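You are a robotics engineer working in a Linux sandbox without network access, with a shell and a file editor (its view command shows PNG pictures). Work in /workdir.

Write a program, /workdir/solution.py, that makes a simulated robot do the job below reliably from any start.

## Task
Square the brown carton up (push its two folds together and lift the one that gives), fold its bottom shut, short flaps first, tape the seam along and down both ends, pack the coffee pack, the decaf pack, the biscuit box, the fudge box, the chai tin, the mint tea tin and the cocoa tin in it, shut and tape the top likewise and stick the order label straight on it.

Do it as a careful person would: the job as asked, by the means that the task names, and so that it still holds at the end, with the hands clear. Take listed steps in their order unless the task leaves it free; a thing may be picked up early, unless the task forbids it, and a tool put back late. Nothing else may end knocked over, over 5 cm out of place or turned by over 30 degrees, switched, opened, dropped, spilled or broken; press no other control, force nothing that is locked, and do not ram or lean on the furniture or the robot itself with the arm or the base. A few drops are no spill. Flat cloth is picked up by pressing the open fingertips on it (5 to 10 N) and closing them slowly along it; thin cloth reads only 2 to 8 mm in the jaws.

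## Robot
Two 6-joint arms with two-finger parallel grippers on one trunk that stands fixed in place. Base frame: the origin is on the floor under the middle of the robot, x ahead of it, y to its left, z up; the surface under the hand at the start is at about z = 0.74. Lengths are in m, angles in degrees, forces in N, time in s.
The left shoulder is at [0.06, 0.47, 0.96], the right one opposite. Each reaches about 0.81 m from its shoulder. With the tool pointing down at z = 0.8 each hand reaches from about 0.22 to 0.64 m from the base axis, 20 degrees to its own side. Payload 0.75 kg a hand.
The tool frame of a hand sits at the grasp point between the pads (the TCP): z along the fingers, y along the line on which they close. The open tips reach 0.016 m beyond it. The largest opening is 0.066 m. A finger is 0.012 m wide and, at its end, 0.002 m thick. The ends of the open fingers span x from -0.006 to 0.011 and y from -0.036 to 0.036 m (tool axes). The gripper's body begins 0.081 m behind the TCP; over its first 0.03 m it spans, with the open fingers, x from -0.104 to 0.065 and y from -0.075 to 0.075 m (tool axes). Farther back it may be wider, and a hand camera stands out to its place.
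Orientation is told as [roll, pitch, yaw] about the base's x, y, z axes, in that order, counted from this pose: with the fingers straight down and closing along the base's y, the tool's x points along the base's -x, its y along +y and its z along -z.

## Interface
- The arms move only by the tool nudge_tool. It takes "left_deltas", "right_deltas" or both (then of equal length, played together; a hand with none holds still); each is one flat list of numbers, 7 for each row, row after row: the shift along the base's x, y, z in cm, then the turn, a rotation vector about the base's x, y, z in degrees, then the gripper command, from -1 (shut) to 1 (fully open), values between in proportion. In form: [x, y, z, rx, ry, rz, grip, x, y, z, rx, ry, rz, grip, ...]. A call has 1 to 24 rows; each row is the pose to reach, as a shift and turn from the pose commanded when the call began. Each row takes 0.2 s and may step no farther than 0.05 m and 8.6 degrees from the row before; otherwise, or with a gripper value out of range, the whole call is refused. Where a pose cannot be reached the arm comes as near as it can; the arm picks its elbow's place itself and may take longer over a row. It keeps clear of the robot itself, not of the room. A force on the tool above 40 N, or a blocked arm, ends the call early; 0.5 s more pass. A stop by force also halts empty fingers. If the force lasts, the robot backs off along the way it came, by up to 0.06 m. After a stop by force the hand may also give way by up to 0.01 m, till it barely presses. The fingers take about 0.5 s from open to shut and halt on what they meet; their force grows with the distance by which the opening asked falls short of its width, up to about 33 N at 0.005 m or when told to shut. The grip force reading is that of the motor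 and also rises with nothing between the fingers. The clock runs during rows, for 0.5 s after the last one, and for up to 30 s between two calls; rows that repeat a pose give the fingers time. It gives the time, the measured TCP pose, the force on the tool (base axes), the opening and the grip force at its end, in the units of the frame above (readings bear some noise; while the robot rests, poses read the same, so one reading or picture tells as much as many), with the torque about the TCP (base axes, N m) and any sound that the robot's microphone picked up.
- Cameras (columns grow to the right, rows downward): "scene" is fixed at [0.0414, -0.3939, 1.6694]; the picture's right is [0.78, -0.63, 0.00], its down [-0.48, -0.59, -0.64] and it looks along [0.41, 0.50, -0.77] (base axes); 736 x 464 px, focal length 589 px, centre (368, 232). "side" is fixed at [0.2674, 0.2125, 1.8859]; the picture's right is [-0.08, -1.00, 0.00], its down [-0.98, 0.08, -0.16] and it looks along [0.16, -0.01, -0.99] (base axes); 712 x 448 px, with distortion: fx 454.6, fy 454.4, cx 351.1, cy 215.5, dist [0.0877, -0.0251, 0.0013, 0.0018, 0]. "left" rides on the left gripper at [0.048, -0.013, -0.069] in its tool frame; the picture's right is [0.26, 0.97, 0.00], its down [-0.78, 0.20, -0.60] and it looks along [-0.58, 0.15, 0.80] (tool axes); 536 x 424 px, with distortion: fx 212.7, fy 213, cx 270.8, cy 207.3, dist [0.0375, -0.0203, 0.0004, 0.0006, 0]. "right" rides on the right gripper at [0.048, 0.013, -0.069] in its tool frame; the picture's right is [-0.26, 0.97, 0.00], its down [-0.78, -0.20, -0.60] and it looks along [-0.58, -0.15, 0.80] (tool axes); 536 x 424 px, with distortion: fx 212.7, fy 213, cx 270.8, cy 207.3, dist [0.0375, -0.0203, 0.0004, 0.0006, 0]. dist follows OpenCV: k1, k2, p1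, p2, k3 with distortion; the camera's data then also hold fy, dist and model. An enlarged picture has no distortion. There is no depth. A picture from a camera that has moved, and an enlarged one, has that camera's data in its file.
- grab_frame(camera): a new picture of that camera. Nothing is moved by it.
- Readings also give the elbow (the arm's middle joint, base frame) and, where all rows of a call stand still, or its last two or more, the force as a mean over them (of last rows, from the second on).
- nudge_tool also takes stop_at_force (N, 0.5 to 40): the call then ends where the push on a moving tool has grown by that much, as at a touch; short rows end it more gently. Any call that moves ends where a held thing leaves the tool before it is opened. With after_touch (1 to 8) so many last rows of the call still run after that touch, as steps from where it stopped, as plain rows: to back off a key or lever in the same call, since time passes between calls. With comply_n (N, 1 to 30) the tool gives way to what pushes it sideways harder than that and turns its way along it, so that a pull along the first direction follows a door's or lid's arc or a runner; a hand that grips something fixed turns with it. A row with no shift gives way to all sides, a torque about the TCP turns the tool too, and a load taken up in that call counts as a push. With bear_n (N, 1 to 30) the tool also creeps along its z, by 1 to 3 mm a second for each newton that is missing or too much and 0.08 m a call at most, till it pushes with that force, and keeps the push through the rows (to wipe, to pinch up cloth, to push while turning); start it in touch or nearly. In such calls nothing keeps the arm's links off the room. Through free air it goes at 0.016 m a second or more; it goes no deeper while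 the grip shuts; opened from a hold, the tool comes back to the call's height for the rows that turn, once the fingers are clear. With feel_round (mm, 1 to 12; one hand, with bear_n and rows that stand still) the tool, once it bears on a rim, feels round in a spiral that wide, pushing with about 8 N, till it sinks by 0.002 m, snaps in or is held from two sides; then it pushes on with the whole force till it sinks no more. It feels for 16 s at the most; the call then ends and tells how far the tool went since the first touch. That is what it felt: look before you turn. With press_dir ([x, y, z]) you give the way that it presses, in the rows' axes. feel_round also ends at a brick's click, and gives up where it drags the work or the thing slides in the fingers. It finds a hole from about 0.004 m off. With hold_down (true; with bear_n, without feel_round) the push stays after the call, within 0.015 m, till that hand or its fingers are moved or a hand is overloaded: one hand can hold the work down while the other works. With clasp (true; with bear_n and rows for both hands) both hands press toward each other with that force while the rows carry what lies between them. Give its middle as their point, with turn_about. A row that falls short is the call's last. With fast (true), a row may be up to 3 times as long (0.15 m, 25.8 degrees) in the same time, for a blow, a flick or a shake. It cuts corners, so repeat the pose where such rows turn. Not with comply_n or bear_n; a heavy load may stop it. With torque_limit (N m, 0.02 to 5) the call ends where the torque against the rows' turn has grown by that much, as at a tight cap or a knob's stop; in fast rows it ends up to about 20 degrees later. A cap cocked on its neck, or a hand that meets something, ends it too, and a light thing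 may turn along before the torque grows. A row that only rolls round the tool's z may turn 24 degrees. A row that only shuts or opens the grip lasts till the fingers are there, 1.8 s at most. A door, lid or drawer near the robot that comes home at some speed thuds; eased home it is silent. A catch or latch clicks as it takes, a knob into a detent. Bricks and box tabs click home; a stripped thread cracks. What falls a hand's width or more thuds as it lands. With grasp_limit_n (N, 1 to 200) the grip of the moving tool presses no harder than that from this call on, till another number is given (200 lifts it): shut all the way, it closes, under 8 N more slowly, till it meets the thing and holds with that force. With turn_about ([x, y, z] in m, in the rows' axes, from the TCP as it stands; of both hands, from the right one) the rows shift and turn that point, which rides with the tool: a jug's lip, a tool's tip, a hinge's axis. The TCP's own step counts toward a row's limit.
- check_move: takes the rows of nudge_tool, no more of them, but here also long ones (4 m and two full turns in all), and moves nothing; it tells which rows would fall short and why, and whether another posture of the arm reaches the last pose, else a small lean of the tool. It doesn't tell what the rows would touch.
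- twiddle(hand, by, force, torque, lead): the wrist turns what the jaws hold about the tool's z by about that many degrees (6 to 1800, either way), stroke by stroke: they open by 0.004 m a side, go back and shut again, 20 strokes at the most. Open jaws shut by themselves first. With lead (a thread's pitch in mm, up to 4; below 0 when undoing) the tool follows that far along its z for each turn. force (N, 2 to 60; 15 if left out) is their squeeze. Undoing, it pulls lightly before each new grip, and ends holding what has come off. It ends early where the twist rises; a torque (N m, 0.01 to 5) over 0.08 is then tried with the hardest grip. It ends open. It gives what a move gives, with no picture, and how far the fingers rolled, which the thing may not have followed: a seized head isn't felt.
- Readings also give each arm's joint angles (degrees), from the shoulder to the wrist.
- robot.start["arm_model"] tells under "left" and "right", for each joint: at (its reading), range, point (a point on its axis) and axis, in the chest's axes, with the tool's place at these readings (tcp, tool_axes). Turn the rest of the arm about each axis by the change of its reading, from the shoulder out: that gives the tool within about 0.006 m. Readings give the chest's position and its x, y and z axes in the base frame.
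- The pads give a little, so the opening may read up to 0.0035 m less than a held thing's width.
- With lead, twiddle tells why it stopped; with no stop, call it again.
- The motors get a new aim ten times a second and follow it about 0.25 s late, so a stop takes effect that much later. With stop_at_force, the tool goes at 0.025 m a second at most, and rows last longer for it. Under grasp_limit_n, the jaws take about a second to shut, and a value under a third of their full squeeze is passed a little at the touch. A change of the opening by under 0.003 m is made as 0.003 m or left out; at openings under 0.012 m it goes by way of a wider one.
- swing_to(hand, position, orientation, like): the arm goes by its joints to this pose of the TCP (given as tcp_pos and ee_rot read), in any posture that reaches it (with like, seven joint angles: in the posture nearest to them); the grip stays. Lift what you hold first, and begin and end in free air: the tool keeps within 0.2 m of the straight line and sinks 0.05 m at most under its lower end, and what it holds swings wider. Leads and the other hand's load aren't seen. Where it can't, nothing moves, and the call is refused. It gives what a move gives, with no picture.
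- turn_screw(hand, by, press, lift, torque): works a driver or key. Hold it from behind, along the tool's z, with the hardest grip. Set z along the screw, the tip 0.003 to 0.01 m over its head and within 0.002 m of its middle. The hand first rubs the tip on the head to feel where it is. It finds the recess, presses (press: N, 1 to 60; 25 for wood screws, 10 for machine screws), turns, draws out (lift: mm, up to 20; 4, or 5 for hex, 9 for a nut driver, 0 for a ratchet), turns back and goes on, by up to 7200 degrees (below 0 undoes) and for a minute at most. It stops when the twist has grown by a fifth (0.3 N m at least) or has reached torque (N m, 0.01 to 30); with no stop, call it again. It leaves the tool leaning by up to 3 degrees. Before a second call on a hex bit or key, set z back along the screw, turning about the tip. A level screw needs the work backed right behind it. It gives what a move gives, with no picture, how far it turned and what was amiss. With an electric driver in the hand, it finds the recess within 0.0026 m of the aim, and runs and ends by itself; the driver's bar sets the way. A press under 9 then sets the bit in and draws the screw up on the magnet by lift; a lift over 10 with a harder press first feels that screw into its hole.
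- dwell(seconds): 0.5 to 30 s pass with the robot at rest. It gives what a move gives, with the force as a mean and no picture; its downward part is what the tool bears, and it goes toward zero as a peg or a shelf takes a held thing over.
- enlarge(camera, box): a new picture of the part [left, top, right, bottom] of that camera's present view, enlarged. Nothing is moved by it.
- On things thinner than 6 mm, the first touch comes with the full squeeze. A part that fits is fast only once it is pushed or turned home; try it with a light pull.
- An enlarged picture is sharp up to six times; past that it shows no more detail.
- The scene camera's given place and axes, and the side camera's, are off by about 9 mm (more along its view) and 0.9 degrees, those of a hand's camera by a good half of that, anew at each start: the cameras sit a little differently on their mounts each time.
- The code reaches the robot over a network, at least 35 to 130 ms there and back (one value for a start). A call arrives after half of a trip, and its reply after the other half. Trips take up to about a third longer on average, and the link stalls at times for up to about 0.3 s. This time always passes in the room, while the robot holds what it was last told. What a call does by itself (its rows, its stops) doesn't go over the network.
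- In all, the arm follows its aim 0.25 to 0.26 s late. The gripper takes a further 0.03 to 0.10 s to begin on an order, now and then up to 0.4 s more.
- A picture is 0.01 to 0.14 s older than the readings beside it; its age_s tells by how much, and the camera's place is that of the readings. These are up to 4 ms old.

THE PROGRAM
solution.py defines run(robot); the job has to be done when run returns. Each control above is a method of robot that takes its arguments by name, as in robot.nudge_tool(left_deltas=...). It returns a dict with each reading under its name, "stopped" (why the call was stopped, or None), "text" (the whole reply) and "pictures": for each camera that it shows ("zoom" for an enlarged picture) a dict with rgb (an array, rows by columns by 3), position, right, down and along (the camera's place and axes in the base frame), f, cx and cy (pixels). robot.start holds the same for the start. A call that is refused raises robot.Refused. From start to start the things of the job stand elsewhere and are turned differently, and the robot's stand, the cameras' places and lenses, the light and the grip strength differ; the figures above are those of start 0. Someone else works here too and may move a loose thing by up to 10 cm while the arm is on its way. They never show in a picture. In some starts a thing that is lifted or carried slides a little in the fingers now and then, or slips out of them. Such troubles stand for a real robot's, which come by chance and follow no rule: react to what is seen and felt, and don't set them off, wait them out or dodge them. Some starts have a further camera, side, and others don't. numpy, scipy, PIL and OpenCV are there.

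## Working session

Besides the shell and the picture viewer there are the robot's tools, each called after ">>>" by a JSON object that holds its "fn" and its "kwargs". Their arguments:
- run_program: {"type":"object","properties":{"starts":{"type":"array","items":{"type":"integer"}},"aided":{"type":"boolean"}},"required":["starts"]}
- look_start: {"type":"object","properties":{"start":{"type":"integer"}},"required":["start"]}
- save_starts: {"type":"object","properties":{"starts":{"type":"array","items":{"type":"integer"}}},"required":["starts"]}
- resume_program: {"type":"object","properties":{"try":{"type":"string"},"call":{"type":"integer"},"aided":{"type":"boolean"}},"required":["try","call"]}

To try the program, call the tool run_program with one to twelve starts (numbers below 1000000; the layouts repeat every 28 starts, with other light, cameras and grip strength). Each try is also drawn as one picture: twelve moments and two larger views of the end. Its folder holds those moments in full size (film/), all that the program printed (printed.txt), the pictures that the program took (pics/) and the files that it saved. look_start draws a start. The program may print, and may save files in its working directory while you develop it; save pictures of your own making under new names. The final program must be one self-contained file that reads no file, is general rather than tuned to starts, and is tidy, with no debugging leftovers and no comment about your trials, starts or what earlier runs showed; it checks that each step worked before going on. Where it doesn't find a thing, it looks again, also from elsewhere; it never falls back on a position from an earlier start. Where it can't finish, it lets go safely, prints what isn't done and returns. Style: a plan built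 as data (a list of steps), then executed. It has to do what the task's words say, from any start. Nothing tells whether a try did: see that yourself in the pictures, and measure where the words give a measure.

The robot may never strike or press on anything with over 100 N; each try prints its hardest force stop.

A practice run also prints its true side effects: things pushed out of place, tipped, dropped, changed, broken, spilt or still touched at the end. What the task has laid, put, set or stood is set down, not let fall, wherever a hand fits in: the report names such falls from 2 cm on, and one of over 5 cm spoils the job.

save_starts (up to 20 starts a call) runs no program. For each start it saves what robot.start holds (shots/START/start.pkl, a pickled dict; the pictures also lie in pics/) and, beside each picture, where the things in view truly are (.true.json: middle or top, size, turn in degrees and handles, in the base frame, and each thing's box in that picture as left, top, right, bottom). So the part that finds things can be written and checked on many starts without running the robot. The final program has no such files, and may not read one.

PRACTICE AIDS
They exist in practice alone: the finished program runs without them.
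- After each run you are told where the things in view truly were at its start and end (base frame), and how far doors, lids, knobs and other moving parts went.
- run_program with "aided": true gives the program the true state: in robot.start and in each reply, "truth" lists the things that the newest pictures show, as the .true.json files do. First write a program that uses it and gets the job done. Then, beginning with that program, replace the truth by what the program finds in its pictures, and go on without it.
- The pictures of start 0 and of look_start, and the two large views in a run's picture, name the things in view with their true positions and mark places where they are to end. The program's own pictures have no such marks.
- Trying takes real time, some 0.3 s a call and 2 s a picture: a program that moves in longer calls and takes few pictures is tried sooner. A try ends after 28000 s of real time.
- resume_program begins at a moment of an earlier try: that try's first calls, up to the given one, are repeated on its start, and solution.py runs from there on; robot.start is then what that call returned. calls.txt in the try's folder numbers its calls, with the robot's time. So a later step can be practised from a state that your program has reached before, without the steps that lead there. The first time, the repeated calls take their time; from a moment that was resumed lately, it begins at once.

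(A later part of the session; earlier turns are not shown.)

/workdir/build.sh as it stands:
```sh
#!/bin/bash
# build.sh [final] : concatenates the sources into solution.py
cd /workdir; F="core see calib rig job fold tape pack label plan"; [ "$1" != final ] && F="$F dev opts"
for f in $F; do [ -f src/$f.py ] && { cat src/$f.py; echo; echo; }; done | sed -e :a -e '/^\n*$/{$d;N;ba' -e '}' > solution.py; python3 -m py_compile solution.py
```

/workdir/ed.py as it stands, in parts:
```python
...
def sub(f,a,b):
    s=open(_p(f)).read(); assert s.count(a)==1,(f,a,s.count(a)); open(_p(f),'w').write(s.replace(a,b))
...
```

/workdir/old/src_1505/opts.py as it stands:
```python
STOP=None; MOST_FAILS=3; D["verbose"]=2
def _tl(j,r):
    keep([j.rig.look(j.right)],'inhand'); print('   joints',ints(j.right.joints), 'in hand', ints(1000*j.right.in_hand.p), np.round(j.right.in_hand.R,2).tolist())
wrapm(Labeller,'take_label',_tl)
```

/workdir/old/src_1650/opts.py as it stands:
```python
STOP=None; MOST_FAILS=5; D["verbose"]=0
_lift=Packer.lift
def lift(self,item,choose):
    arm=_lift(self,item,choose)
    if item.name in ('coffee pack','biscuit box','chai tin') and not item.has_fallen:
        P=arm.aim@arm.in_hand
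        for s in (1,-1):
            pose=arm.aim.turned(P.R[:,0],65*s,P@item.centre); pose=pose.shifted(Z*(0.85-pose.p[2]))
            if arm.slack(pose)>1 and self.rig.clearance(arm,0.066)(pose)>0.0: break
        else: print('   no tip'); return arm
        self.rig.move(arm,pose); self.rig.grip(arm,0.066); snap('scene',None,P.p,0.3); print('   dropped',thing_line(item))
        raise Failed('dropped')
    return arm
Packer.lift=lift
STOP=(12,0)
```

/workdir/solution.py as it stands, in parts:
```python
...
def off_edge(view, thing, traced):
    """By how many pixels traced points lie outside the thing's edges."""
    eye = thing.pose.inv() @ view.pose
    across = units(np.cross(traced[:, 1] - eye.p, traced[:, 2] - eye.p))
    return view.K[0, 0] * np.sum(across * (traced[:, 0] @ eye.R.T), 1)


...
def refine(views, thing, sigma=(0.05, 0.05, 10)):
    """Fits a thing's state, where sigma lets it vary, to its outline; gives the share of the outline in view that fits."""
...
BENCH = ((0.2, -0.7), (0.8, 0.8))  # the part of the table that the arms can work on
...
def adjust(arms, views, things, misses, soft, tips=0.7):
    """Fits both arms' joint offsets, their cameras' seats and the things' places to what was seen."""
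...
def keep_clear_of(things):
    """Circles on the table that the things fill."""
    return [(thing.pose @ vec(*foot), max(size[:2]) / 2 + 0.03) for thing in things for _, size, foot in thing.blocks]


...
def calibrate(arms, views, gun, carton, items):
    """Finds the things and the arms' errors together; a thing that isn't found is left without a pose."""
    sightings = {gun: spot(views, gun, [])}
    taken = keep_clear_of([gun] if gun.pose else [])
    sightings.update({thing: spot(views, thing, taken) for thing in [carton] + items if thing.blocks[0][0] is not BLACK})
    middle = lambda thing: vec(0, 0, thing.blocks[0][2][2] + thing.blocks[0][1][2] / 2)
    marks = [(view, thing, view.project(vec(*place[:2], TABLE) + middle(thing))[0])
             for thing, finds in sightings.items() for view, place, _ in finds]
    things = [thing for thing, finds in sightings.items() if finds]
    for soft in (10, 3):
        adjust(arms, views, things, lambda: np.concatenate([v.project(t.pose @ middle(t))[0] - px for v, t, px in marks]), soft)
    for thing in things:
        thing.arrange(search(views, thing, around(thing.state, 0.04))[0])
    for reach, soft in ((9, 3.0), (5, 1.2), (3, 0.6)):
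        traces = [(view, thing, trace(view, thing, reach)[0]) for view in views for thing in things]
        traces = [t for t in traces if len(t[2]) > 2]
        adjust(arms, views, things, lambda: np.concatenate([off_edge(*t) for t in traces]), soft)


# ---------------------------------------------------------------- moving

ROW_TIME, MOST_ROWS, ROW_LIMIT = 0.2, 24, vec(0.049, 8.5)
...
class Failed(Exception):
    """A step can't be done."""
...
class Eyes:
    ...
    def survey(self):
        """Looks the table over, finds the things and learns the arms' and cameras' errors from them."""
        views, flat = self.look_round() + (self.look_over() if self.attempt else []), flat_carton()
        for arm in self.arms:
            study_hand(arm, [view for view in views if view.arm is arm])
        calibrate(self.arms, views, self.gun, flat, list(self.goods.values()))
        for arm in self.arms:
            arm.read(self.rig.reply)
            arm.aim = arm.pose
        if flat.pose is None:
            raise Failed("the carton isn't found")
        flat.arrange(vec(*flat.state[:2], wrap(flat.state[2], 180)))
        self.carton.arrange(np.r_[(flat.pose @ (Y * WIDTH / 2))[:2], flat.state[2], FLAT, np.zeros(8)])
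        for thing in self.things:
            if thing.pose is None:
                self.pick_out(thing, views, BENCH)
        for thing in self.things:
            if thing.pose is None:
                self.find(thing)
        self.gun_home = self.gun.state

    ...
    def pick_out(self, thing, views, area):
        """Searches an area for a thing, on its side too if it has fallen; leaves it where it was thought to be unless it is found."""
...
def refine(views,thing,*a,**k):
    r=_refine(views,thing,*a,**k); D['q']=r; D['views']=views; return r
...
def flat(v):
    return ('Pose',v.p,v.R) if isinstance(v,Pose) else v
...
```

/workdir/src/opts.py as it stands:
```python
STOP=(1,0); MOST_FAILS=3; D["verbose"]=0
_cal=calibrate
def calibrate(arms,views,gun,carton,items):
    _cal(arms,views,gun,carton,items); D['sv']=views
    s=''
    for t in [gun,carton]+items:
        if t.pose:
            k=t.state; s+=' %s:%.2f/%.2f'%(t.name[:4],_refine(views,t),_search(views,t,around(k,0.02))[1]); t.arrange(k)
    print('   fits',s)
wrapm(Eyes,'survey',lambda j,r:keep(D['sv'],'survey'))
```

>>> {"fn": "run_program", "kwargs": {"starts": [17,45,73,46], "aided": true}}

```text
start 17: the program ran to its end; ended at 48 s after 26 calls; force stops 0; side effects: none; picture: runs/183_start17/film.png
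truly, at the start (base frame, m): brown carton middle [0.465, 0.018, 0.742], turned -97.0 degrees; coffee pack middle [0.453, 0.272, 0.757], turned 76.0 degrees; brown carton inside top [0.421, 0.024, 0.828], turned -97.0 degrees; decaf pack middle [0.375, 0.28, 0.757], turned -92.0 degrees; biscuit box middle [0.468, 0.446, 0.755], turned -116.0 degrees; fudge box middle [0.6, 0.182, 0.754], turned -137.0 degrees; chai tin middle [0.289, 0.38, 0.758], turned 25.0 degrees; mint tea tin middle [0.359, 0.489, 0.758], turned -50.0 degrees; cocoa tin middle [0.582, 0.404, 0.758], turned -174.0 degrees; order label middle [0.645, -0.32, 0.815], turned -90.0 degrees; brown carton back bottom flap middle [0.35, -0.138, 0.752], turned to 0.0 degrees (shut 90.0, open 0.0); brown carton front bottom flap middle [0.372, 0.03, 0.742], turned to 0.0 degrees (shut 90.0, open 0.0); brown carton left bottom flap middle [0.38, 0.065, 0.749], turned to 0.0 degrees (shut 90.0, open 0.0); brown carton back wall middle [0.443, -0.15, 0.752], turned to 178.0 degrees (shut 90.0, open 0.0); brown carton left wall middle [0.47, 0.053, 0.749], turned to 2.0 degrees (shut 90.0, open 0.0); brown carton back top flap middle [0.536, -0.163, 0.752], turned to 0.0 degrees (shut 90.0, open 0.0)
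truly, at the end (base frame, m): brown carton middle [0.465, 0.018, 0.742], turned -97.0 degrees; coffee pack middle [0.453, 0.272, 0.757], turned 76.0 degrees; brown carton inside top [0.421, 0.024, 0.828], turned -97.0 degrees; decaf pack middle [0.375, 0.28, 0.757], turned -92.0 degrees; biscuit box middle [0.468, 0.446, 0.755], turned -116.0 degrees; fudge box middle [0.6, 0.182, 0.754], turned -137.0 degrees; chai tin middle [0.289, 0.38, 0.758], turned 25.0 degrees; mint tea tin middle [0.359, 0.489, 0.758], turned -50.0 degrees; cocoa tin middle [0.582, 0.404, 0.758], turned -174.0 degrees; order label middle [0.645, -0.32, 0.815], turned -90.0 degrees; brown carton front bottom flap middle [0.372, 0.03, 0.742], turned to 0.0 degrees (shut 90.0, open 0.0); brown carton left bottom flap middle [0.38, 0.065, 0.749], turned to 0.0 degrees (shut 90.0, open 0.0); brown carton back bottom flap middle [0.35, -0.138, 0.752], turned to 0.0 degrees (shut 90.0, open 0.0); brown carton left wall middle [0.47, 0.053, 0.749], turned to 2.0 degrees (shut 90.0, open 0.0); brown carton back wall middle [0.443, -0.15, 0.752], turned to 178.0 degrees (shut 90.0, open 0.0); brown carton right wall middle [0.438, -0.185, 0.745], turned to 2.0 degrees (shut 90.0, open 0.0)
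truly, parts that move: brown carton back bottom flap turns from 90 (shut) to 0 (open) degrees: 0 at the start, 0 to 0 on the way, 0 at the end; brown carton front bottom flap turns from 90 (shut) to 0 (open) degrees: 0 at the start, 0 to 0 on the way, 0 at the end; brown carton left bottom flap turns from 90 (shut) to 0 (open) degrees: 0 at the start, 0 to 0 on the way, 0 at the end; brown carton back wall turns from 90 (shut) to 0 (open) degrees: 178 at the start, 178 to 178 on the way, 178 at the end; brown carton left wall turns from 90 (shut) to 0 (open) degrees: 2 at the start, 2 to 2 on the way, 2 at the end; brown carton back top flap turns from 90 (shut) to 0 (open) degrees: 0 at the start, 0 to 0 on the way, 0 at the end; brown carton left top flap turns from 90 (shut) to 0 (open) degrees: 0 at the start, 0 to 0 on the way, 0 at the end; brown carton front top flap turns from 90 (shut) to 0 (open) degrees: 0 at the start, 0 to 0 on the way, 0 at the end

start 45: the program ran to its end; ended at 48 s after 26 calls; force stops 0; side effects: none; picture: runs/183_start45/film.png
truly, at the start (base frame, m): brown carton middle [0.465, 0.018, 0.742], turned -97.0 degrees; coffee pack middle [0.453, 0.272, 0.757], turned 76.0 degrees; brown carton inside top [0.421, 0.024, 0.828], turned -97.0 degrees; decaf pack middle [0.375, 0.28, 0.757], turned -92.0 degrees; biscuit box middle [0.468, 0.446, 0.755], turned -116.0 degrees; fudge box middle [0.6, 0.182, 0.754], turned -137.0 degrees; chai tin middle [0.289, 0.38, 0.758], turned 25.0 degrees; mint tea tin middle [0.359, 0.489, 0.758], turned -50.0 degrees; cocoa tin middle [0.582, 0.404, 0.758], turned -174.0 degrees; order label middle [0.645, -0.32, 0.815], turned -90.0 degrees; brown carton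 front bottom flap middle [0.372, 0.03, 0.742], turned to 0.0 degrees (shut 90.0, open 0.0); brown carton back bottom flap middle [0.35, -0.138, 0.752], turned to 0.0 degrees (shut 90.0, open 0.0); brown carton left bottom flap middle [0.38, 0.065, 0.749], turned to 0.0 degrees (shut 90.0, open 0.0); brown carton back wall middle [0.443, -0.15, 0.752], turned to 178.0 degrees (shut 90.0, open 0.0); brown carton left wall middle [0.47, 0.053, 0.749], turned to 2.0 degrees (shut 90.0, open 0.0); brown carton left top flap middle [0.559, 0.041, 0.749], turned to 0.0 degrees (shut 90.0, open 0.0)
truly, at the end (base frame, m): brown carton middle [0.465, 0.018, 0.742], turned -97.0 degrees; coffee pack middle [0.453, 0.272, 0.757], turned 76.0 degrees; brown carton inside top [0.421, 0.024, 0.828], turned -97.0 degrees; decaf pack middle [0.375, 0.28, 0.757], turned -92.0 degrees; biscuit box middle [0.468, 0.446, 0.755], turned -116.0 degrees; fudge box middle [0.6, 0.182, 0.754], turned -137.0 degrees; chai tin middle [0.289, 0.38, 0.758], turned 25.0 degrees; mint tea tin middle [0.359, 0.489, 0.758], turned -50.0 degrees; cocoa tin middle [0.582, 0.404, 0.758], turned -174.0 degrees; order label middle [0.645, -0.32, 0.815], turned -90.0 degrees; brown carton front bottom flap middle [0.372, 0.03, 0.742], turned to 0.0 degrees (shut 90.0, open 0.0); brown carton left bottom flap middle [0.38, 0.065, 0.749], turned to 0.0 degrees (shut 90.0, open 0.0); brown carton back bottom flap middle [0.35, -0.138, 0.752], turned to 0.0 degrees (shut 90.0, open 0.0); brown carton left wall middle [0.47, 0.053, 0.749], turned to 2.0 degrees (shut 90.0, open 0.0); brown carton back wall middle [0.443, -0.15, 0.752], turned to 178.0 degrees (shut 90.0, open 0.0); brown carton left top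 flap middle [0.559, 0.041, 0.749], turned to 0.0 degrees (shut 90.0, open 0.0)
truly, parts that move: brown carton front bottom flap turns from 90 (shut) to 0 (open) degrees: 0 at the start, 0 to 0 on the way, 0 at the end; brown carton back bottom flap turns from 90 (shut) to 0 (open) degrees: 0 at the start, 0 to 0 on the way, 0 at the end; brown carton left bottom flap turns from 90 (shut) to 0 (open) degrees: 0 at the start, 0 to 0 on the way, 0 at the end; brown carton back wall turns from 90 (shut) to 0 (open) degrees: 178 at the start, 178 to 178 on the way, 178 at the end; brown carton left wall turns from 90 (shut) to 0 (open) degrees: 2 at the start, 2 to 2 on the way, 2 at the end; brown carton left top flap turns from 90 (shut) to 0 (open) degrees: 0 at the start, 0 to 0 on the way, 0 at the end; brown carton front top flap turns from 90 (shut) to 0 (open) degrees: 0 at the start, 0 to 0 on the way, 0 at the end; brown carton back top flap turns from 90 (shut) to 0 (open) degrees: 0 at the start, 0 to 0 on the way, 0 at the end

start 73: the program ran to its end; ended at 50 s after 26 calls; force stops 0; side effects: none; picture: runs/183_start73/film.png
truly, at the start (base frame, m): brown carton middle [0.465, 0.018, 0.742], turned -97.0 degrees; coffee pack middle [0.453, 0.272, 0.757], turned 76.0 degrees; brown carton inside top [0.421, 0.024, 0.828], turned -97.0 degrees; decaf pack middle [0.375, 0.28, 0.757], turned -92.0 degrees; biscuit box middle [0.468, 0.446, 0.755], turned -116.0 degrees; fudge box middle [0.6, 0.182, 0.754], turned -137.0 degrees; chai tin middle [0.289, 0.38, 0.758], turned 25.0 degrees; mint tea tin middle [0.359, 0.489, 0.758], turned -50.0 degrees; cocoa tin middle [0.582, 0.404, 0.758], turned -174.0 degrees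; order label middle [0.645, -0.32, 0.815], turned -90.0 degrees; brown carton left bottom flap middle [0.38, 0.065, 0.749], turned to 0.0 degrees (shut 90.0, open 0.0); brown carton front bottom flap middle [0.372, 0.03, 0.742], turned to 0.0 degrees (shut 90.0, open 0.0); brown carton left wall middle [0.47, 0.053, 0.749], turned to 2.0 degrees (shut 90.0, open 0.0); brown carton back bottom flap middle [0.35, -0.138, 0.752], turned to 0.0 degrees (shut 90.0, open 0.0); brown carton back wall middle [0.443, -0.15, 0.752], turned to 178.0 degrees (shut 90.0, open 0.0); brown carton right bottom flap middle [0.349, -0.173, 0.745], turned to -0.0 degrees (shut 90.0, open 0.0)
truly, at the end (base frame, m): brown carton middle [0.465, 0.018, 0.742], turned -97.0 degrees; coffee pack middle [0.453, 0.272, 0.757], turned 76.0 degrees; brown carton inside top [0.421, 0.024, 0.828], turned -97.0 degrees; decaf pack middle [0.375, 0.28, 0.757], turned -92.0 degrees; biscuit box middle [0.468, 0.446, 0.755], turned -116.0 degrees; fudge box middle [0.6, 0.182, 0.754], turned -137.0 degrees; chai tin middle [0.289, 0.38, 0.758], turned 25.0 degrees; mint tea tin middle [0.359, 0.489, 0.758], turned -50.0 degrees; cocoa tin middle [0.582, 0.404, 0.758], turned -174.0 degrees; order label middle [0.645, -0.32, 0.815], turned -90.0 degrees; brown carton front bottom flap middle [0.372, 0.03, 0.742], turned to 0.0 degrees (shut 90.0, open 0.0); brown carton left bottom flap middle [0.38, 0.065, 0.749], turned to 0.0 degrees (shut 90.0, open 0.0); brown carton back bottom flap middle [0.35, -0.138, 0.752], turned to 0.0 degrees (shut 90.0, open 0.0); brown carton left wall middle [0.47, 0.053, 0.749], turned to 2.0 degrees (shut 90.0, open 0.0); brown carton back wall middle [0.443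, -0.15, 0.752], turned to 178.0 degrees (shut 90.0, open 0.0); brown carton right bottom flap middle [0.349, -0.173, 0.745], turned to -0.0 degrees (shut 90.0, open 0.0)
truly, parts that move: brown carton left bottom flap turns from 90 (shut) to 0 (open) degrees: 0 at the start, 0 to 0 on the way, 0 at the end; brown carton front bottom flap turns from 90 (shut) to 0 (open) degrees: 0 at the start, 0 to 0 on the way, 0 at the end; brown carton left wall turns from 90 (shut) to 0 (open) degrees: 2 at the start, 2 to 2 on the way, 2 at the end; brown carton back bottom flap turns from 90 (shut) to 0 (open) degrees: 0 at the start, 0 to 0 on the way, 0 at the end; brown carton back wall turns from 90 (shut) to 0 (open) degrees: 178 at the start, 178 to 178 on the way, 178 at the end; brown carton right bottom flap turns from 90 (shut) to 0 (open) degrees: -0 at the start, -0 to -0 on the way, -0 at the end; brown carton left top flap turns from 90 (shut) to 0 (open) degrees: 0 at the start, 0 to 0 on the way, 0 at the end; brown carton front top flap turns from 90 (shut) to 0 (open) degrees: 0 at the start, 0 to 0 on the way, 0 at the end

start 46: the program ran to its end; ended at 49 s after 26 calls; force stops 0; side effects: none; picture: runs/183_start46/film.png
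truly, at the start (base frame, m): brown carton middle [0.418, -0.034, 0.742], turned -79.0 degrees; coffee pack middle [0.285, 0.146, 0.757], turned 89.0 degrees; brown carton inside top [0.374, -0.043, 0.828], turned -79.0 degrees; decaf pack middle [0.39, 0.183, 0.757], turned -79.0 degrees; biscuit box middle [0.471, 0.26, 0.755], turned 81.0 degrees; fudge box middle [0.604, 0.096, 0.754], turned 144.0 degrees; chai tin middle [0.384, 0.355, 0.758], turned -137.0 degrees; mint tea tin middle [0.649, 0.235, 0.758], turned -156.0 degrees; cocoa tin middle [0.554, 0.424, 0.758], turned -26.0 degrees; order label middle [0.747, -0.357, 0.815], turned -70.0 degrees; brown carton front bottom flap middle [0.326, -0.052, 0.742], turned to 0.0 degrees (shut 90.0, open 0.0); brown carton back bottom flap middle [0.36, -0.219, 0.752], turned to 0.0 degrees (shut 90.0, open 0.0); brown carton left bottom flap middle [0.323, -0.017, 0.749], turned to 0.0 degrees (shut 90.0, open 0.0); brown carton back wall middle [0.452, -0.2, 0.752], turned to 178.0 degrees (shut 90.0, open 0.0); brown carton left wall middle [0.411, 0.001, 0.749], turned to 2.0 degrees (shut 90.0, open 0.0); brown carton right bottom flap middle [0.37, -0.253, 0.745], turned to -0.0 degrees (shut 90.0, open 0.0)
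truly, at the end (base frame, m): brown carton middle [0.418, -0.034, 0.742], turned -79.0 degrees; coffee pack middle [0.285, 0.146, 0.757], turned 89.0 degrees; brown carton inside top [0.374, -0.043, 0.828], turned -79.0 degrees; decaf pack middle [0.39, 0.183, 0.757], turned -79.0 degrees; biscuit box middle [0.471, 0.26, 0.755], turned 81.0 degrees; fudge box middle [0.604, 0.096, 0.754], turned 144.0 degrees; chai tin middle [0.384, 0.355, 0.758], turned -137.0 degrees; mint tea tin middle [0.649, 0.235, 0.758], turned -156.0 degrees; cocoa tin middle [0.554, 0.424, 0.758], turned -26.0 degrees; order label middle [0.747, -0.357, 0.815], turned -70.0 degrees; brown carton left bottom flap middle [0.323, -0.017, 0.749], turned to 0.0 degrees (shut 90.0, open 0.0); brown carton left wall middle [0.411, 0.001, 0.749], turned to 2.0 degrees (shut 90.0, open 0.0); brown carton front bottom flap middle [0.326, -0.052, 0.742], turned to 0.0 degrees (shut 90.0, open 0.0); brown carton left top flap middle [0.499, 0.018, 0.749], turned to 0.0 degrees (shut 90.0, open 0.0); brown carton front top flap middle [0.51, -0.015, 0.742], turned to 0.0 degrees (shut 90.0, open 0.0); brown carton back bottom flap middle [0.36, -0.219, 0.752], turned to 0.0 degrees (shut 90.0, open 0.0)
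truly, parts that move: brown carton front bottom flap turns from 90 (shut) to 0 (open) degrees: 0 at the start, 0 to 0 on the way, 0 at the end; brown carton back bottom flap turns from 90 (shut) to 0 (open) degrees: 0 at the start, 0 to 0 on the way, 0 at the end; brown carton left bottom flap turns from 90 (shut) to 0 (open) degrees: 0 at the start, 0 to 0 on the way, 0 at the end; brown carton back wall turns from 90 (shut) to 0 (open) degrees: 178 at the start, 178 to 178 on the way, 178 at the end; brown carton left wall turns from 90 (shut) to 0 (open) degrees: 2 at the start, 2 to 2 on the way, 2 at the end; brown carton right bottom flap turns from 90 (shut) to 0 (open) degrees: -0 at the start, -0 to -0 on the way, -0 at the end; brown carton left top flap turns from 90 (shut) to 0 (open) degrees: 0 at the start, 0 to 0 on the way, 0 at the end; brown carton front top flap turns from 90 (shut) to 0 (open) degrees: 0 at the start, 0 to 0 on the way, 0 at the end
```

```bash
cd /workdir; for d in runs/183_*; do echo $d; cut -c1-260 $d/log.txt; done
```

```text
runs/183_start17
STEP 0.0 survey  t=0.0
   fits  tape:0.87/0.63 flat:0.91/0.87 deca:0.97/0.74 bisc:0.91/0.59 fudg:0.96/0.85 chai:0.16/0.07 mint:0.74/0.82 coco:0.89/0.71
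   pick_out True q0.97 orde(7,1,90)
   pick_out True q0.94 coff(6,2,0)
    tape(6,1,1) orde(7,1,90) coff(6,2,0) deca(6,2,0) bisc(6,2,0) fudg(6,1,1) chai(165,-794,41) mint(5,2,0) coco(7,0,-36) est (459,-65,747) y-8 sh2 U(0,0,0,0) | err(5,1,0) -0.1 up(10,-1,0) phi2 
STEP 1.0 stop t=29.9
runs/183_start45
STEP 0.0 survey  t=0.0
   fits  tape:0.86/0.64 flat:0.92/0.86 deca:0.97/0.74 bisc:0.89/0.59 fudg:0.97/0.84 chai:0.12/0.24 mint:0.80/0.81 coco:0.94/0.72
   pick_out True q0.97 orde(7,0,90)
   pick_out True q0.95 coff(6,3,0)
    tape(5,1,1) orde(7,0,90) coff(6,3,0) deca(6,3,0) bisc(7,3,0) fudg(6,2,1) chai(172,-768,-43) mint(6,3,0) coco(6,2,-1) est (459,-64,747) y-8 sh2 U(0,0,0,0) | err(5,1,0) -0.2 up(10,-1,0) phi2 
STEP 1.0 stop t=30.2
runs/183_start46
STEP 0.0 survey  t=0.0
   fits  tape:0.87/0.70 flat:0.96/0.83 deca:0.98/0.77 bisc:0.97/0.63 fudg:0.99/0.81 chai:0.88/0.86 mint:0.88/0.78 coco:0.94/0.74
   pick_out True q0.97 orde(-8,-9,89)
   pick_out True q0.91 coff(-3,0,-1)
    tape(-10,-4,0) orde(-8,-9,89) coff(-3,0,-1) deca(-3,-1,-1) bisc(-2,-2,-1) fudg(-3,-5,0) chai(-1,-1,-1) mint(-1,-4,-1) coco(0,-3,1) est (428,-121,747) y11 sh2 U(0,0,0,0) | err(-7,-4,0) -0.8 up(10,2,0) phi2 
STEP 1.0 stop t=30.4
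runs/183_start73
STEP 0.0 survey  t=0.0
   fits  tape:0.86/0.64 flat:0.91/0.86 deca:0.97/0.77 bisc:0.89/0.61 fudg:0.98/0.84 chai:0.11/0.30 mint:0.80/0.80 coco:0.94/0.71
   pick_out True q0.97 orde(6,0,-90)
   pick_out True q0.94 coff(4,3,0)
    tape(4,1,1) orde(6,0,-90) coff(4,3,0) deca(4,3,0) bisc(4,3,1) fudg(5,2,1) chai(177,-764,-26) mint(4,3,0) coco(4,2,0) est (458,-65,747) y-8 sh2 U(0,0,0,0) | err(4,1,0) -0.1 up(10,-1,0) phi2 
STEP 1.0 stop t=31.6
```

```bash
cd /workdir; cat > /tmp/e.py <<'E'
from ed import *
sub('calib','max(size[:2]) / 2 + 0.03)','max(size[:2]) / 2 + 0.06)')
sub('calib','''        adjust(arms, views, things, lambda: np.concatenate([off_edge(*t) for t in traces]), soft)
''','''        adjust(arms, views, things, lambda: np.concatenate([off_edge(*t) for t in traces]), soft)
    for thing in things:
        if refine(views, thing) < 0.5:
            thing.state = thing.pose = None
''')
sub('job','''        if flat.pose is None:
            raise Failed("the carton isn't found")
''','''        for thing in [flat] + self.things:
            if thing.pose is None:
                self.pick_out(thing, views, BENCH)
        if flat.pose is None:
            raise Failed("the carton isn't found")
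''')
sub('job','''        for thing in self.things:
            if thing.pose is None:
                self.pick_out(thing, views, BENCH)
        for thing in self.things:
''','''        for thing in self.things:
''')
E
cat ed.py; ./py /tmp/e.py; echo 'STOP=None; MOST_FAILS=4; D["verbose"]=0' > src/opts.py; ./build.sh; grep -n -A24 "def survey" solution.py
```

```text
def _p(f): return '/workdir/src/'+f+('' if f.endswith('.py') else '.py')
def sub(f,a,b):
    s=open(_p(f)).read(); assert s.count(a)==1,(f,a,s.count(a)); open(_p(f),'w').write(s.replace(a,b))
def cut(f,a,b,new):
    """replace from marker a up to marker b (None: the end)"""
    s=open(_p(f)).read(); i=s.index(a); j=s.index(b,i) if b else len(s); open(_p(f),'w').write(s[:i]+new+s[j:])
1076:    def survey(self):
1077-        """Looks the table over, finds the things and learns the arms' and cameras' errors from them."""
1078-        views, flat = self.look_round() + (self.look_over() if self.attempt else []), flat_carton()
1079-        for arm in self.arms:
1080-            study_hand(arm, [view for view in views if view.arm is arm])
1081-        calibrate(self.arms, views, self.gun, flat, list(self.goods.values()))
1082-        for arm in self.arms:
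1083-            arm.read(self.rig.reply)
1084-            arm.aim = arm.pose
1085-        for thing in [flat] + self.things:
1086-            if thing.pose is None:
1087-                self.pick_out(thing, views, BENCH)
1088-        if flat.pose is None:
1089-            raise Failed("the carton isn't found")
1090-        flat.arrange(vec(*flat.state[:2], wrap(flat.state[2], 180)))
1091-        self.carton.arrange(np.r_[(flat.pose @ (Y * WIDTH / 2))[:2], flat.state[2], FLAT, np.zeros(8)])
1092-        for thing in self.things:
1093-            if thing.pose is None:
1094-                self.find(thing)
1095-        self.gun_home = self.gun.state
1096-
1097-    def are_found(self):
1098-        return self.gun_home is not None
1099-
1100-    def pick_out(self, thing, views, area):
```

>>> {"fn": "run_program", "kwargs": {"starts": [18,42,43,44,45,46], "aided": true}}

```text
start 18: the program ran to its end; ended at 1004 s after 650 calls; force stops 0; side effects: none; picture: runs/184_start18/film.png
truly, at the start (base frame, m): brown carton middle [0.418, -0.034, 0.742], turned -79.0 degrees; coffee pack middle [0.285, 0.147, 0.757], turned 89.0 degrees; brown carton inside top [0.374, -0.043, 0.828], turned -79.0 degrees; decaf pack middle [0.39, 0.184, 0.757], turned -79.0 degrees; biscuit box middle [0.471, 0.26, 0.755], turned 81.0 degrees; fudge box middle [0.604, 0.096, 0.754], turned 144.0 degrees; chai tin middle [0.384, 0.355, 0.758], turned -137.0 degrees; mint tea tin middle [0.649, 0.235, 0.758], turned -156.0 degrees; cocoa tin middle [0.554, 0.424, 0.758], turned -26.0 degrees; order label middle [0.747, -0.357, 0.815], turned -70.0 degrees; brown carton left bottom flap middle [0.323, -0.017, 0.749], turned to 0.0 degrees (shut 90.0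, open 0.0); brown carton front bottom flap middle [0.326, -0.052, 0.742], turned to 0.0 degrees (shut 90.0, open 0.0); brown carton left wall middle [0.411, 0.001, 0.749], turned to 2.0 degrees (shut 90.0, open 0.0); brown carton back bottom flap middle [0.36, -0.219, 0.752], turned to 0.0 degrees (shut 90.0, open 0.0); brown carton back wall middle [0.452, -0.2, 0.752], turned to 178.0 degrees (shut 90.0, open 0.0); brown carton left top flap middle [0.499, 0.018, 0.749], turned to 0.0 degrees (shut 90.0, open 0.0)
truly, at the end (base frame, m): brown carton middle [0.427, 0.031, 0.792], turned -20.0 degrees; coffee pack middle [0.372, 0.022, 0.764], turned -18.0 degrees; brown carton inside top [0.398, -0.05, 0.748], turned -20.0 degrees; biscuit box middle [0.331, -0.093, 0.762], turned -20.0 degrees; fudge box middle [0.436, -0.128, 0.761], turned 158.0 degrees; chai tin middle [0.453, -0.075, 0.765], turned -109.0 degrees; mint tea tin middle [0.399, -0.053, 0.761], turned 160.0 degrees; cocoa tin middle [0.351, -0.036, 0.765], turned -19.0 degrees; order label middle [0.388, -0.09, 0.845], turned -110.0 degrees; brown carton back top flap middle [0.385, -0.092, 0.843], turned to 90.2 degrees (shut 90.0, open 0.0); brown carton front top flap middle [0.412, -0.009, 0.843], turned to 90.2 degrees (shut 90.0, open 0.0); brown carton back wall middle [0.37, -0.133, 0.792], turned to 90.7 degrees (shut 90.0, open 0.0); brown carton left top flap middle [0.325, -0.024, 0.839], turned to 90.0 degrees (shut 90.0, open 0.0); brown carton right top flap middle [0.472, -0.078, 0.839], turned to 90.0 degrees (shut 90.0, open 0.0); brown carton left wall middle [0.284, -0.01, 0.792], turned to 89.3 degrees (shut 90.0, open 0.0); brown carton right wall middle [0.513, -0.092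, 0.792], turned to 89.3 degrees (shut 90.0, open 0.0)
truly, parts that move: brown carton left bottom flap turns from 90 (shut) to 0 (open) degrees: 0 at the start, 0 to 154 on the way, 89.7 at the end; brown carton front bottom flap turns from 90 (shut) to 0 (open) degrees: 0 at the start, 0 to 90.5 on the way, 90 at the end; brown carton left wall turns from 90 (shut) to 0 (open) degrees: 2 at the start, 2 to 135 on the way, 89.3 at the end; brown carton back bottom flap turns from 90 (shut) to 0 (open) degrees: 0 at the start, -0.9 to 90.5 on the way, 90 at the end; brown carton back wall turns from 90 (shut) to 0 (open) degrees: 178 at the start, 45 to 178 on the way, 90.7 at the end; brown carton left top flap turns from 90 (shut) to 0 (open) degrees: 0 at the start, 0 to 129.4 on the way, 90 at the end; brown carton front top flap turns from 90 (shut) to 0 (open) degrees: 0 at the start, 0 to 90.3 on the way, 90.2 at the end; brown carton back top flap turns from 90 (shut) to 0 (open) degrees: 0 at the start, -0.6 to 90.3 on the way, 90.2 at the end

start 42: the program ran to its end; ended at 1005 s after 703 calls; force stops 6, the hardest at 47 N; side effects: none; picture: runs/184_start42/film.png
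truly, at the start (base frame, m): brown carton middle [0.4, 0.065, 0.742], turned -90.0 degrees; coffee pack middle [0.358, 0.385, 0.757], turned -163.0 degrees; brown carton inside top [0.355, 0.065, 0.828], turned -90.0 degrees; decaf pack middle [0.623, 0.361, 0.757], turned -174.0 degrees; biscuit box middle [0.333, 0.485, 0.755], turned -90.0 degrees; fudge box middle [0.575, 0.464, 0.754], turned 37.0 degrees; chai tin middle [0.458, 0.279, 0.758], turned 102.0 degrees; mint tea tin middle [0.474, 0.482, 0.758], turned 23.0 degrees; cocoa tin middle [0.364, 0.285, 0.758], turned -137.0 degrees; order label middle [0.645, -0.32, 0.815], turned -90.0 degrees; brown carton front bottom flap middle [0.306, 0.065, 0.742], turned to 0.0 degrees (shut 90.0, open 0.0); brown carton left bottom flap middle [0.31, 0.1, 0.749], turned to 0.0 degrees (shut 90.0, open 0.0); brown carton back bottom flap middle [0.306, -0.105, 0.752], turned to 0.0 degrees (shut 90.0, open 0.0); brown carton left wall middle [0.4, 0.1, 0.749], turned to 2.0 degrees (shut 90.0, open 0.0); brown carton right bottom flap middle [0.31, -0.14, 0.745], turned to -0.0 degrees (shut 90.0, open 0.0); brown carton back wall middle [0.4, -0.105, 0.752], turned to 178.0 degrees (shut 90.0, open 0.0)
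truly, at the end (base frame, m): brown carton middle [0.415, 0.032, 0.792], turned -20.0 degrees; coffee pack middle [0.364, 0.019, 0.764], turned 163.0 degrees; brown carton inside top [0.385, -0.05, 0.748], turned -20.0 degrees; decaf pack middle [0.456, -0.013, 0.764], turned 159.0 degrees; biscuit box middle [0.318, -0.081, 0.762], turned -32.0 degrees; fudge box middle [0.419, -0.128, 0.761], turned -18.0 degrees; chai tin middle [0.45, -0.075, 0.765], turned 70.0 degrees; mint tea tin middle [0.391, -0.059, 0.761], turned -113.0 degrees; cocoa tin middle [0.34, -0.033, 0.765], turned -118.0 degrees; order label middle [0.37, -0.095, 0.845], turned -111.0 degrees; brown carton back top flap middle [0.376, -0.093, 0.843], turned to 90.2 degrees (shut 90.0, open 0.0); brown carton front top flap middle [0.4, -0.009, 0.843], turned to 90.2 degrees (shut 90.0, open 0.0); red tape gun middle [0.412, -0.384, 0.769], turned 6.0 degrees; brown carton right top flap middle [0.461, -0.08, 0.839], turned to 90.0 degrees (shut 90.0, open 0.0); brown carton left top flap middle [0.315, -0.022, 0.839], turned to 90.0 degrees (shut 90.0, open 0.0); brown carton back wall middle [0.36, -0.133, 0.792], turned to 92.2 degrees (shut 90.0, open 0.0)
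truly, parts that move: brown carton front bottom flap turns from 90 (shut) to 0 (open) degrees: 0 at the start, 0 to 90.4 on the way, 90 at the end; brown carton left bottom flap turns from 90 (shut) to 0 (open) degrees: 0 at the start, 0 to 154.2 on the way, 89.7 at the end; brown carton back bottom flap turns from 90 (shut) to 0 (open) degrees: 0 at the start, -2.4 to 90.4 on the way, 90 at the end; brown carton left wall turns from 90 (shut) to 0 (open) degrees: 2 at the start, 2 to 135 on the way, 87.8 at the end; brown carton right bottom flap turns from 90 (shut) to 0 (open) degrees: -0 at the start, -0 to 152.9 on the way, 89.8 at the end; brown carton back wall turns from 90 (shut) to 0 (open) degrees: 178 at the start, 45 to 178 on the way, 92.2 at the end; brown carton back top flap turns from 90 (shut) to 0 (open) degrees: 0 at the start, -1.2 to 90.3 on the way, 90.2 at the end; brown carton front top flap turns from 90 (shut) to 0 (open) degrees: 0 at the start, -0.1 to 90.3 on the way, 90.2 at the end

start 43: the program ran to its end; ended at 1033 s after 681 calls; force stops 0; side effects: none; picture: runs/184_start43/film.png
truly, at the start (base frame, m): brown carton middle [0.45, -0.085, 0.742], turned -90.0 degrees; coffee pack middle [0.476, 0.26, 0.757], turned -89.0 degrees; brown carton inside top [0.405, -0.085, 0.828], turned -90.0 degrees; decaf pack middle [0.485, 0.09, 0.757], turned -34.0 degrees; biscuit box middle [0.371, 0.337, 0.755], turned 103.0 degrees; fudge box middle [0.645, -0.138, 0.754], turned -174.0 degrees; chai tin middle [0.369, 0.115, 0.758], turned 56.0 degrees; mint tea tin middle [0.301, 0.243, 0.758], turned -176.0 degrees; cocoa tin middle [0.601, 0.315, 0.758], turned -2.0 degrees; order label middle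 [0.695, -0.47, 0.815], turned -90.0 degrees; brown carton front bottom flap middle [0.356, -0.085, 0.742], turned to 0.0 degrees (shut 90.0, open 0.0); brown carton left bottom flap middle [0.36, -0.05, 0.749], turned to 0.0 degrees (shut 90.0, open 0.0); brown carton back bottom flap middle [0.356, -0.255, 0.752], turned to 0.0 degrees (shut 90.0, open 0.0); brown carton left wall middle [0.45, -0.05, 0.749], turned to 2.0 degrees (shut 90.0, open 0.0); brown carton back wall middle [0.45, -0.255, 0.752], turned to 178.0 degrees (shut 90.0, open 0.0); brown carton right bottom flap middle [0.36, -0.29, 0.745], turned to -0.0 degrees (shut 90.0, open 0.0)
truly, at the end (base frame, m): brown carton middle [0.417, 0.026, 0.792], turned -21.0 degrees; coffee pack middle [0.364, 0.018, 0.764], turned -20.0 degrees; brown carton inside top [0.386, -0.055, 0.748], turned -21.0 degrees; decaf pack middle [0.455, -0.018, 0.764], turned 159.0 degrees; biscuit box middle [0.325, -0.098, 0.762], turned 159.0 degrees; fudge box middle [0.417, -0.132, 0.761], turned 161.0 degrees; chai tin middle [0.449, -0.083, 0.765], turned 70.0 degrees; cocoa tin middle [0.342, -0.04, 0.765], turned -21.0 degrees; order label middle [0.368, -0.094, 0.845], turned -111.0 degrees; brown carton back top flap middle [0.376, -0.098, 0.843], turned to 90.2 degrees (shut 90.0, open 0.0); brown carton front top flap middle [0.402, -0.014, 0.843], turned to 90.2 degrees (shut 90.0, open 0.0); brown carton right top flap middle [0.462, -0.085, 0.839], turned to 90.0 degrees (shut 90.0, open 0.0); brown carton left top flap middle [0.316, -0.026, 0.839], turned to 90.0 degrees (shut 90.0, open 0.0); brown carton back wall middle [0.361, -0.138, 0.792], turned to 92.1 degrees (shut 90.0, open 0.0); brown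 carton left wall middle [0.275, -0.012, 0.792], turned to 87.8 degrees (shut 90.0, open 0.0); brown carton right wall middle [0.503, -0.1, 0.792], turned to 87.9 degrees (shut 90.0, open 0.0)
truly, parts that move: brown carton front bottom flap turns from 90 (shut) to 0 (open) degrees: 0 at the start, -0.5 to 90.4 on the way, 90 at the end; brown carton left bottom flap turns from 90 (shut) to 0 (open) degrees: 0 at the start, 0 to 155.2 on the way, 89.7 at the end; brown carton back bottom flap turns from 90 (shut) to 0 (open) degrees: 0 at the start, -0.9 to 90.4 on the way, 90.1 at the end; brown carton left wall turns from 90 (shut) to 0 (open) degrees: 2 at the start, 2 to 135 on the way, 87.8 at the end; brown carton back wall turns from 90 (shut) to 0 (open) degrees: 178 at the start, 45 to 178 on the way, 92.1 at the end; brown carton right bottom flap turns from 90 (shut) to 0 (open) degrees: -0 at the start, -0 to 152.1 on the way, 89.7 at the end; brown carton left top flap turns from 90 (shut) to 0 (open) degrees: 0 at the start, 0 to 129.5 on the way, 90 at the end; brown carton front top flap turns from 90 (shut) to 0 (open) degrees: 0 at the start, 0 to 90.3 on the way, 90.2 at the end

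start 44: the program ran to its end; ended at 944 s after 652 calls; force stops 1, the hardest at 40 N; side effects: none; picture: runs/184_start44/film.png
truly, at the start (base frame, m): brown carton middle [0.416, 0.036, 0.742], turned -107.0 degrees; coffee pack middle [0.285, 0.236, 0.757], turned -83.0 degrees; brown carton inside top [0.373, 0.048, 0.828], turned -107.0 degrees; decaf pack middle [0.424, 0.29, 0.757], turned -80.0 degrees; biscuit box middle [0.545, 0.32, 0.755], turned -78.0 degrees; fudge box middle [0.629, 0.26, 0.754], turned -112.0 degrees; chai tin middle [0.674, 0.392, 0.758], turned -52.0 degrees; mint tea tin middle [0.437, 0.467, 0.758], turned 137.0 degrees; cocoa tin middle [0.34, 0.361, 0.758], turned -106.0 degrees; order label middle [0.643, -0.274, 0.815], turned -90.0 degrees; brown carton front bottom flap middle [0.326, 0.063, 0.742], turned to 0.0 degrees (shut 90.0, open 0.0); brown carton back bottom flap middle [0.277, -0.1, 0.752], turned to 0.0 degrees (shut 90.0, open 0.0); brown carton left bottom flap middle [0.34, 0.095, 0.749], turned to 0.0 degrees (shut 90.0, open 0.0); brown carton back wall middle [0.367, -0.127, 0.752], turned to 178.0 degrees (shut 90.0, open 0.0); brown carton left wall middle [0.426, 0.069, 0.749], turned to 2.0 degrees (shut 90.0, open 0.0); brown carton front top flap middle [0.506, 0.008, 0.742], turned to 0.0 degrees (shut 90.0, open 0.0)
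truly, at the end (base frame, m): brown carton middle [0.431, 0.023, 0.792], turned -19.0 degrees; coffee pack middle [0.379, 0.01, 0.764], turned -18.0 degrees; brown carton inside top [0.403, -0.059, 0.748], turned -19.0 degrees; decaf pack middle [0.474, -0.021, 0.764], turned -19.0 degrees; biscuit box middle [0.339, -0.104, 0.762], turned -19.0 degrees; fudge box middle [0.439, -0.138, 0.761], turned 161.0 degrees; chai tin middle [0.469, -0.083, 0.765], turned -19.0 degrees; mint tea tin middle [0.408, -0.067, 0.761], turned 162.0 degrees; cocoa tin middle [0.355, -0.048, 0.765], turned -108.0 degrees; order label middle [0.386, -0.102, 0.845], turned -109.0 degrees; brown carton back top flap middle [0.395, -0.103, 0.843], turned to 90.2 degrees (shut 90.0, open 0.0); brown carton front top flap middle [0.417, -0.018, 0.843], turned to 90.2 degrees (shut 90.0, open 0.0); red tape gun middle [0.412, -0.381, 0.769], turned 6.0 degrees; brown carton back wall middle [0.381, -0.144, 0.792], turned to 92.2 degrees (shut 90.0, open 0.0); brown carton right top flap middle [0.48, -0.087, 0.839], turned to 90.0 degrees (shut 90.0, open 0.0); brown carton left top flap middle [0.332, -0.034, 0.839], turned to 90.0 degrees (shut 90.0, open 0.0)
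truly, parts that move: brown carton front bottom flap turns from 90 (shut) to 0 (open) degrees: 0 at the start, -0.5 to 90.4 on the way, 90 at the end; brown carton back bottom flap turns from 90 (shut) to 0 (open) degrees: 0 at the start, -0.4 to 90.3 on the way, 90 at the end; brown carton left bottom flap turns from 90 (shut) to 0 (open) degrees: 0 at the start, 0 to 155.2 on the way, 89.7 at the end; brown carton back wall turns from 90 (shut) to 0 (open) degrees: 178 at the start, 45 to 178 on the way, 92.2 at the end; brown carton left wall turns from 90 (shut) to 0 (open) degrees: 2 at the start, 2 to 135 on the way, 87.8 at the end; brown carton front top flap turns from 90 (shut) to 0 (open) degrees: 0 at the start, -0.2 to 90.3 on the way, 90.2 at the end; brown carton left top flap turns from 90 (shut) to 0 (open) degrees: 0 at the start, 0 to 129.5 on the way, 90 at the end; brown carton back top flap turns from 90 (shut) to 0 (open) degrees: 0 at the start, -0.6 to 90.3 on the way, 90.2 at the end

start 45: the program ran to its end; ended at 945 s after 632 calls; force stops 1, the hardest at 40 N; side effects: none; picture: runs/184_start45/film.png
truly, at the start (base frame, m): brown carton middle [0.465, 0.018, 0.742], turned -97.0 degrees; coffee pack middle [0.453, 0.272, 0.757], turned 76.0 degrees; brown carton inside top [0.421, 0.024, 0.828], turned -97.0 degrees; decaf pack middle [0.375, 0.28, 0.757], turned -92.0 degrees; biscuit box middle [0.468, 0.446, 0.755], turned -116.0 degrees; fudge box middle [0.6, 0.182, 0.754], turned -137.0 degrees; chai tin middle [0.289, 0.38, 0.758], turned 25.0 degrees; mint tea tin middle [0.359, 0.489, 0.758], turned -50.0 degrees; cocoa tin middle [0.582, 0.404, 0.758], turned -174.0 degrees; order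 label middle [0.645, -0.32, 0.815], turned -90.0 degrees; brown carton front bottom flap middle [0.372, 0.03, 0.742], turned to 0.0 degrees (shut 90.0, open 0.0); brown carton back bottom flap middle [0.35, -0.138, 0.752], turned to 0.0 degrees (shut 90.0, open 0.0); brown carton left bottom flap middle [0.38, 0.065, 0.749], turned to 0.0 degrees (shut 90.0, open 0.0); brown carton back wall middle [0.443, -0.15, 0.752], turned to 178.0 degrees (shut 90.0, open 0.0); brown carton left wall middle [0.47, 0.053, 0.749], turned to 2.0 degrees (shut 90.0, open 0.0); brown carton left top flap middle [0.559, 0.041, 0.749], turned to 0.0 degrees (shut 90.0, open 0.0)
truly, at the end (base frame, m): brown carton middle [0.427, 0.028, 0.792], turned -19.0 degrees; coffee pack middle [0.37, 0.019, 0.764], turned -19.0 degrees; decaf pack middle [0.464, -0.013, 0.764], turned -19.0 degrees; biscuit box middle [0.329, -0.096, 0.762], turned 160.0 degrees; fudge box middle [0.433, -0.133, 0.761], turned 161.0 degrees; chai tin middle [0.455, -0.074, 0.765], turned -109.0 degrees; mint tea tin middle [0.407, -0.06, 0.761], turned -20.0 degrees; cocoa tin middle [0.35, -0.039, 0.765], turned 161.0 degrees; order label middle [0.382, -0.096, 0.845], turned -110.0 degrees; brown carton back top flap middle [0.389, -0.097, 0.843], turned to 90.2 degrees (shut 90.0, open 0.0); brown carton front top flap middle [0.412, -0.013, 0.843], turned to 90.2 degrees (shut 90.0, open 0.0); red tape gun middle [0.418, -0.383, 0.769], turned 4.0 degrees; brown carton right top flap middle [0.474, -0.083, 0.839], turned to 90.0 degrees (shut 90.0, open 0.0); brown carton back wall middle [0.375, -0.138, 0.792], turned to 92.1 degrees (shut 90.0, open 0.0); brown carton left top flap middle [0.327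, -0.028, 0.839], turned to 90.0 degrees (shut 90.0, open 0.0); brown carton left wall middle [0.286, -0.015, 0.792], turned to 87.9 degrees (shut 90.0, open 0.0)
truly, parts that move: brown carton front bottom flap turns from 90 (shut) to 0 (open) degrees: 0 at the start, -0.9 to 90.4 on the way, 90 at the end; brown carton back bottom flap turns from 90 (shut) to 0 (open) degrees: 0 at the start, -0.7 to 90.4 on the way, 90 at the end; brown carton left bottom flap turns from 90 (shut) to 0 (open) degrees: 0 at the start, 0 to 154.2 on the way, 89.7 at the end; brown carton back wall turns from 90 (shut) to 0 (open) degrees: 178 at the start, 45 to 178 on the way, 92.1 at the end; brown carton left wall turns from 90 (shut) to 0 (open) degrees: 2 at the start, 2 to 135 on the way, 87.9 at the end; brown carton left top flap turns from 90 (shut) to 0 (open) degrees: 0 at the start, 0 to 129.5 on the way, 90 at the end; brown carton front top flap turns from 90 (shut) to 0 (open) degrees: 0 at the start, -0.2 to 90.3 on the way, 90.2 at the end; brown carton back top flap turns from 90 (shut) to 0 (open) degrees: 0 at the start, -0.2 to 90.3 on the way, 90.2 at the end

start 46: the program ran to its end; ended at 1060 s after 682 calls; force stops 0; side effects: none; picture: runs/184_start46/film.png
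truly, at the start (base frame, m): brown carton middle [0.418, -0.034, 0.742], turned -79.0 degrees; coffee pack middle [0.285, 0.146, 0.757], turned 89.0 degrees; brown carton inside top [0.374, -0.043, 0.828], turned -79.0 degrees; decaf pack middle [0.39, 0.183, 0.757], turned -79.0 degrees; biscuit box middle [0.471, 0.26, 0.755], turned 81.0 degrees; fudge box middle [0.604, 0.096, 0.754], turned 144.0 degrees; chai tin middle [0.384, 0.355, 0.758], turned -137.0 degrees; mint tea tin middle [0.649, 0.235, 0.758], turned -156.0 degrees; cocoa tin middle [0.554, 0.424, 0.758], turned -26.0 degrees; order label middle [0.747, -0.357, 0.815], turned -70.0 degrees; brown carton front bottom flap middle [0.326, -0.052, 0.742], turned to 0.0 degrees (shut 90.0, open 0.0); brown carton back bottom flap middle [0.36, -0.219, 0.752], turned to 0.0 degrees (shut 90.0, open 0.0); brown carton left bottom flap middle [0.323, -0.017, 0.749], turned to 0.0 degrees (shut 90.0, open 0.0); brown carton back wall middle [0.452, -0.2, 0.752], turned to 178.0 degrees (shut 90.0, open 0.0); brown carton left wall middle [0.411, 0.001, 0.749], turned to 2.0 degrees (shut 90.0, open 0.0); brown carton right bottom flap middle [0.37, -0.253, 0.745], turned to -0.0 degrees (shut 90.0, open 0.0)
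truly, at the end (base frame, m): brown carton middle [0.424, 0.033, 0.792], turned -20.0 degrees; coffee pack middle [0.365, 0.024, 0.764], turned -16.0 degrees; brown carton inside top [0.394, -0.049, 0.748], turned -20.0 degrees; biscuit box middle [0.327, -0.09, 0.762], turned -20.0 degrees; fudge box middle [0.43, -0.127, 0.761], turned 158.0 degrees; chai tin middle [0.456, -0.072, 0.765], turned -110.0 degrees; mint tea tin middle [0.404, -0.056, 0.761], turned 159.0 degrees; cocoa tin middle [0.356, -0.039, 0.765], turned -21.0 degrees; order label middle [0.383, -0.09, 0.845], turned -109.0 degrees; brown carton back top flap middle [0.386, -0.092, 0.843], turned to 90.2 degrees (shut 90.0, open 0.0); brown carton front top flap middle [0.409, -0.008, 0.843], turned to 90.2 degrees (shut 90.0, open 0.0); brown carton left top flap middle [0.324, -0.021, 0.839], turned to 90.0 degrees (shut 90.0, open 0.0); brown carton back wall middle [0.371, -0.132, 0.792], turned to 92.3 degrees (shut 90.0, open 0.0); brown carton right top flap middle [0.471, -0.078, 0.839], turned to 90.0 degrees (shut 90.0, open 0.0); brown carton left wall middle [0.283, -0.008, 0.792], turned to 87.7 degrees (shut 90.0, open 0.0); brown carton right wall middle [0.512, -0.092, 0.792], turned to 87.7 degrees (shut 90.0, open 0.0)
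truly, parts that move: brown carton front bottom flap turns from 90 (shut) to 0 (open) degrees: 0 at the start, 0 to 90.4 on the way, 90 at the end; brown carton back bottom flap turns from 90 (shut) to 0 (open) degrees: 0 at the start, -0.4 to 90.4 on the way, 90 at the end; brown carton left bottom flap turns from 90 (shut) to 0 (open) degrees: 0 at the start, 0 to 154.7 on the way, 89.7 at the end; brown carton back wall turns from 90 (shut) to 0 (open) degrees: 178 at the start, 45 to 178 on the way, 92.3 at the end; brown carton left wall turns from 90 (shut) to 0 (open) degrees: 2 at the start, 2 to 135 on the way, 87.7 at the end; brown carton right bottom flap turns from 90 (shut) to 0 (open) degrees: -0 at the start, -0 to 153.2 on the way, 89.7 at the end; brown carton left top flap turns from 90 (shut) to 0 (open) degrees: 0 at the start, 0 to 129.5 on the way, 90 at the end; brown carton front top flap turns from 90 (shut) to 0 (open) degrees: 0 at the start, -0.8 to 90.3 on the way, 90.2 at the end
```

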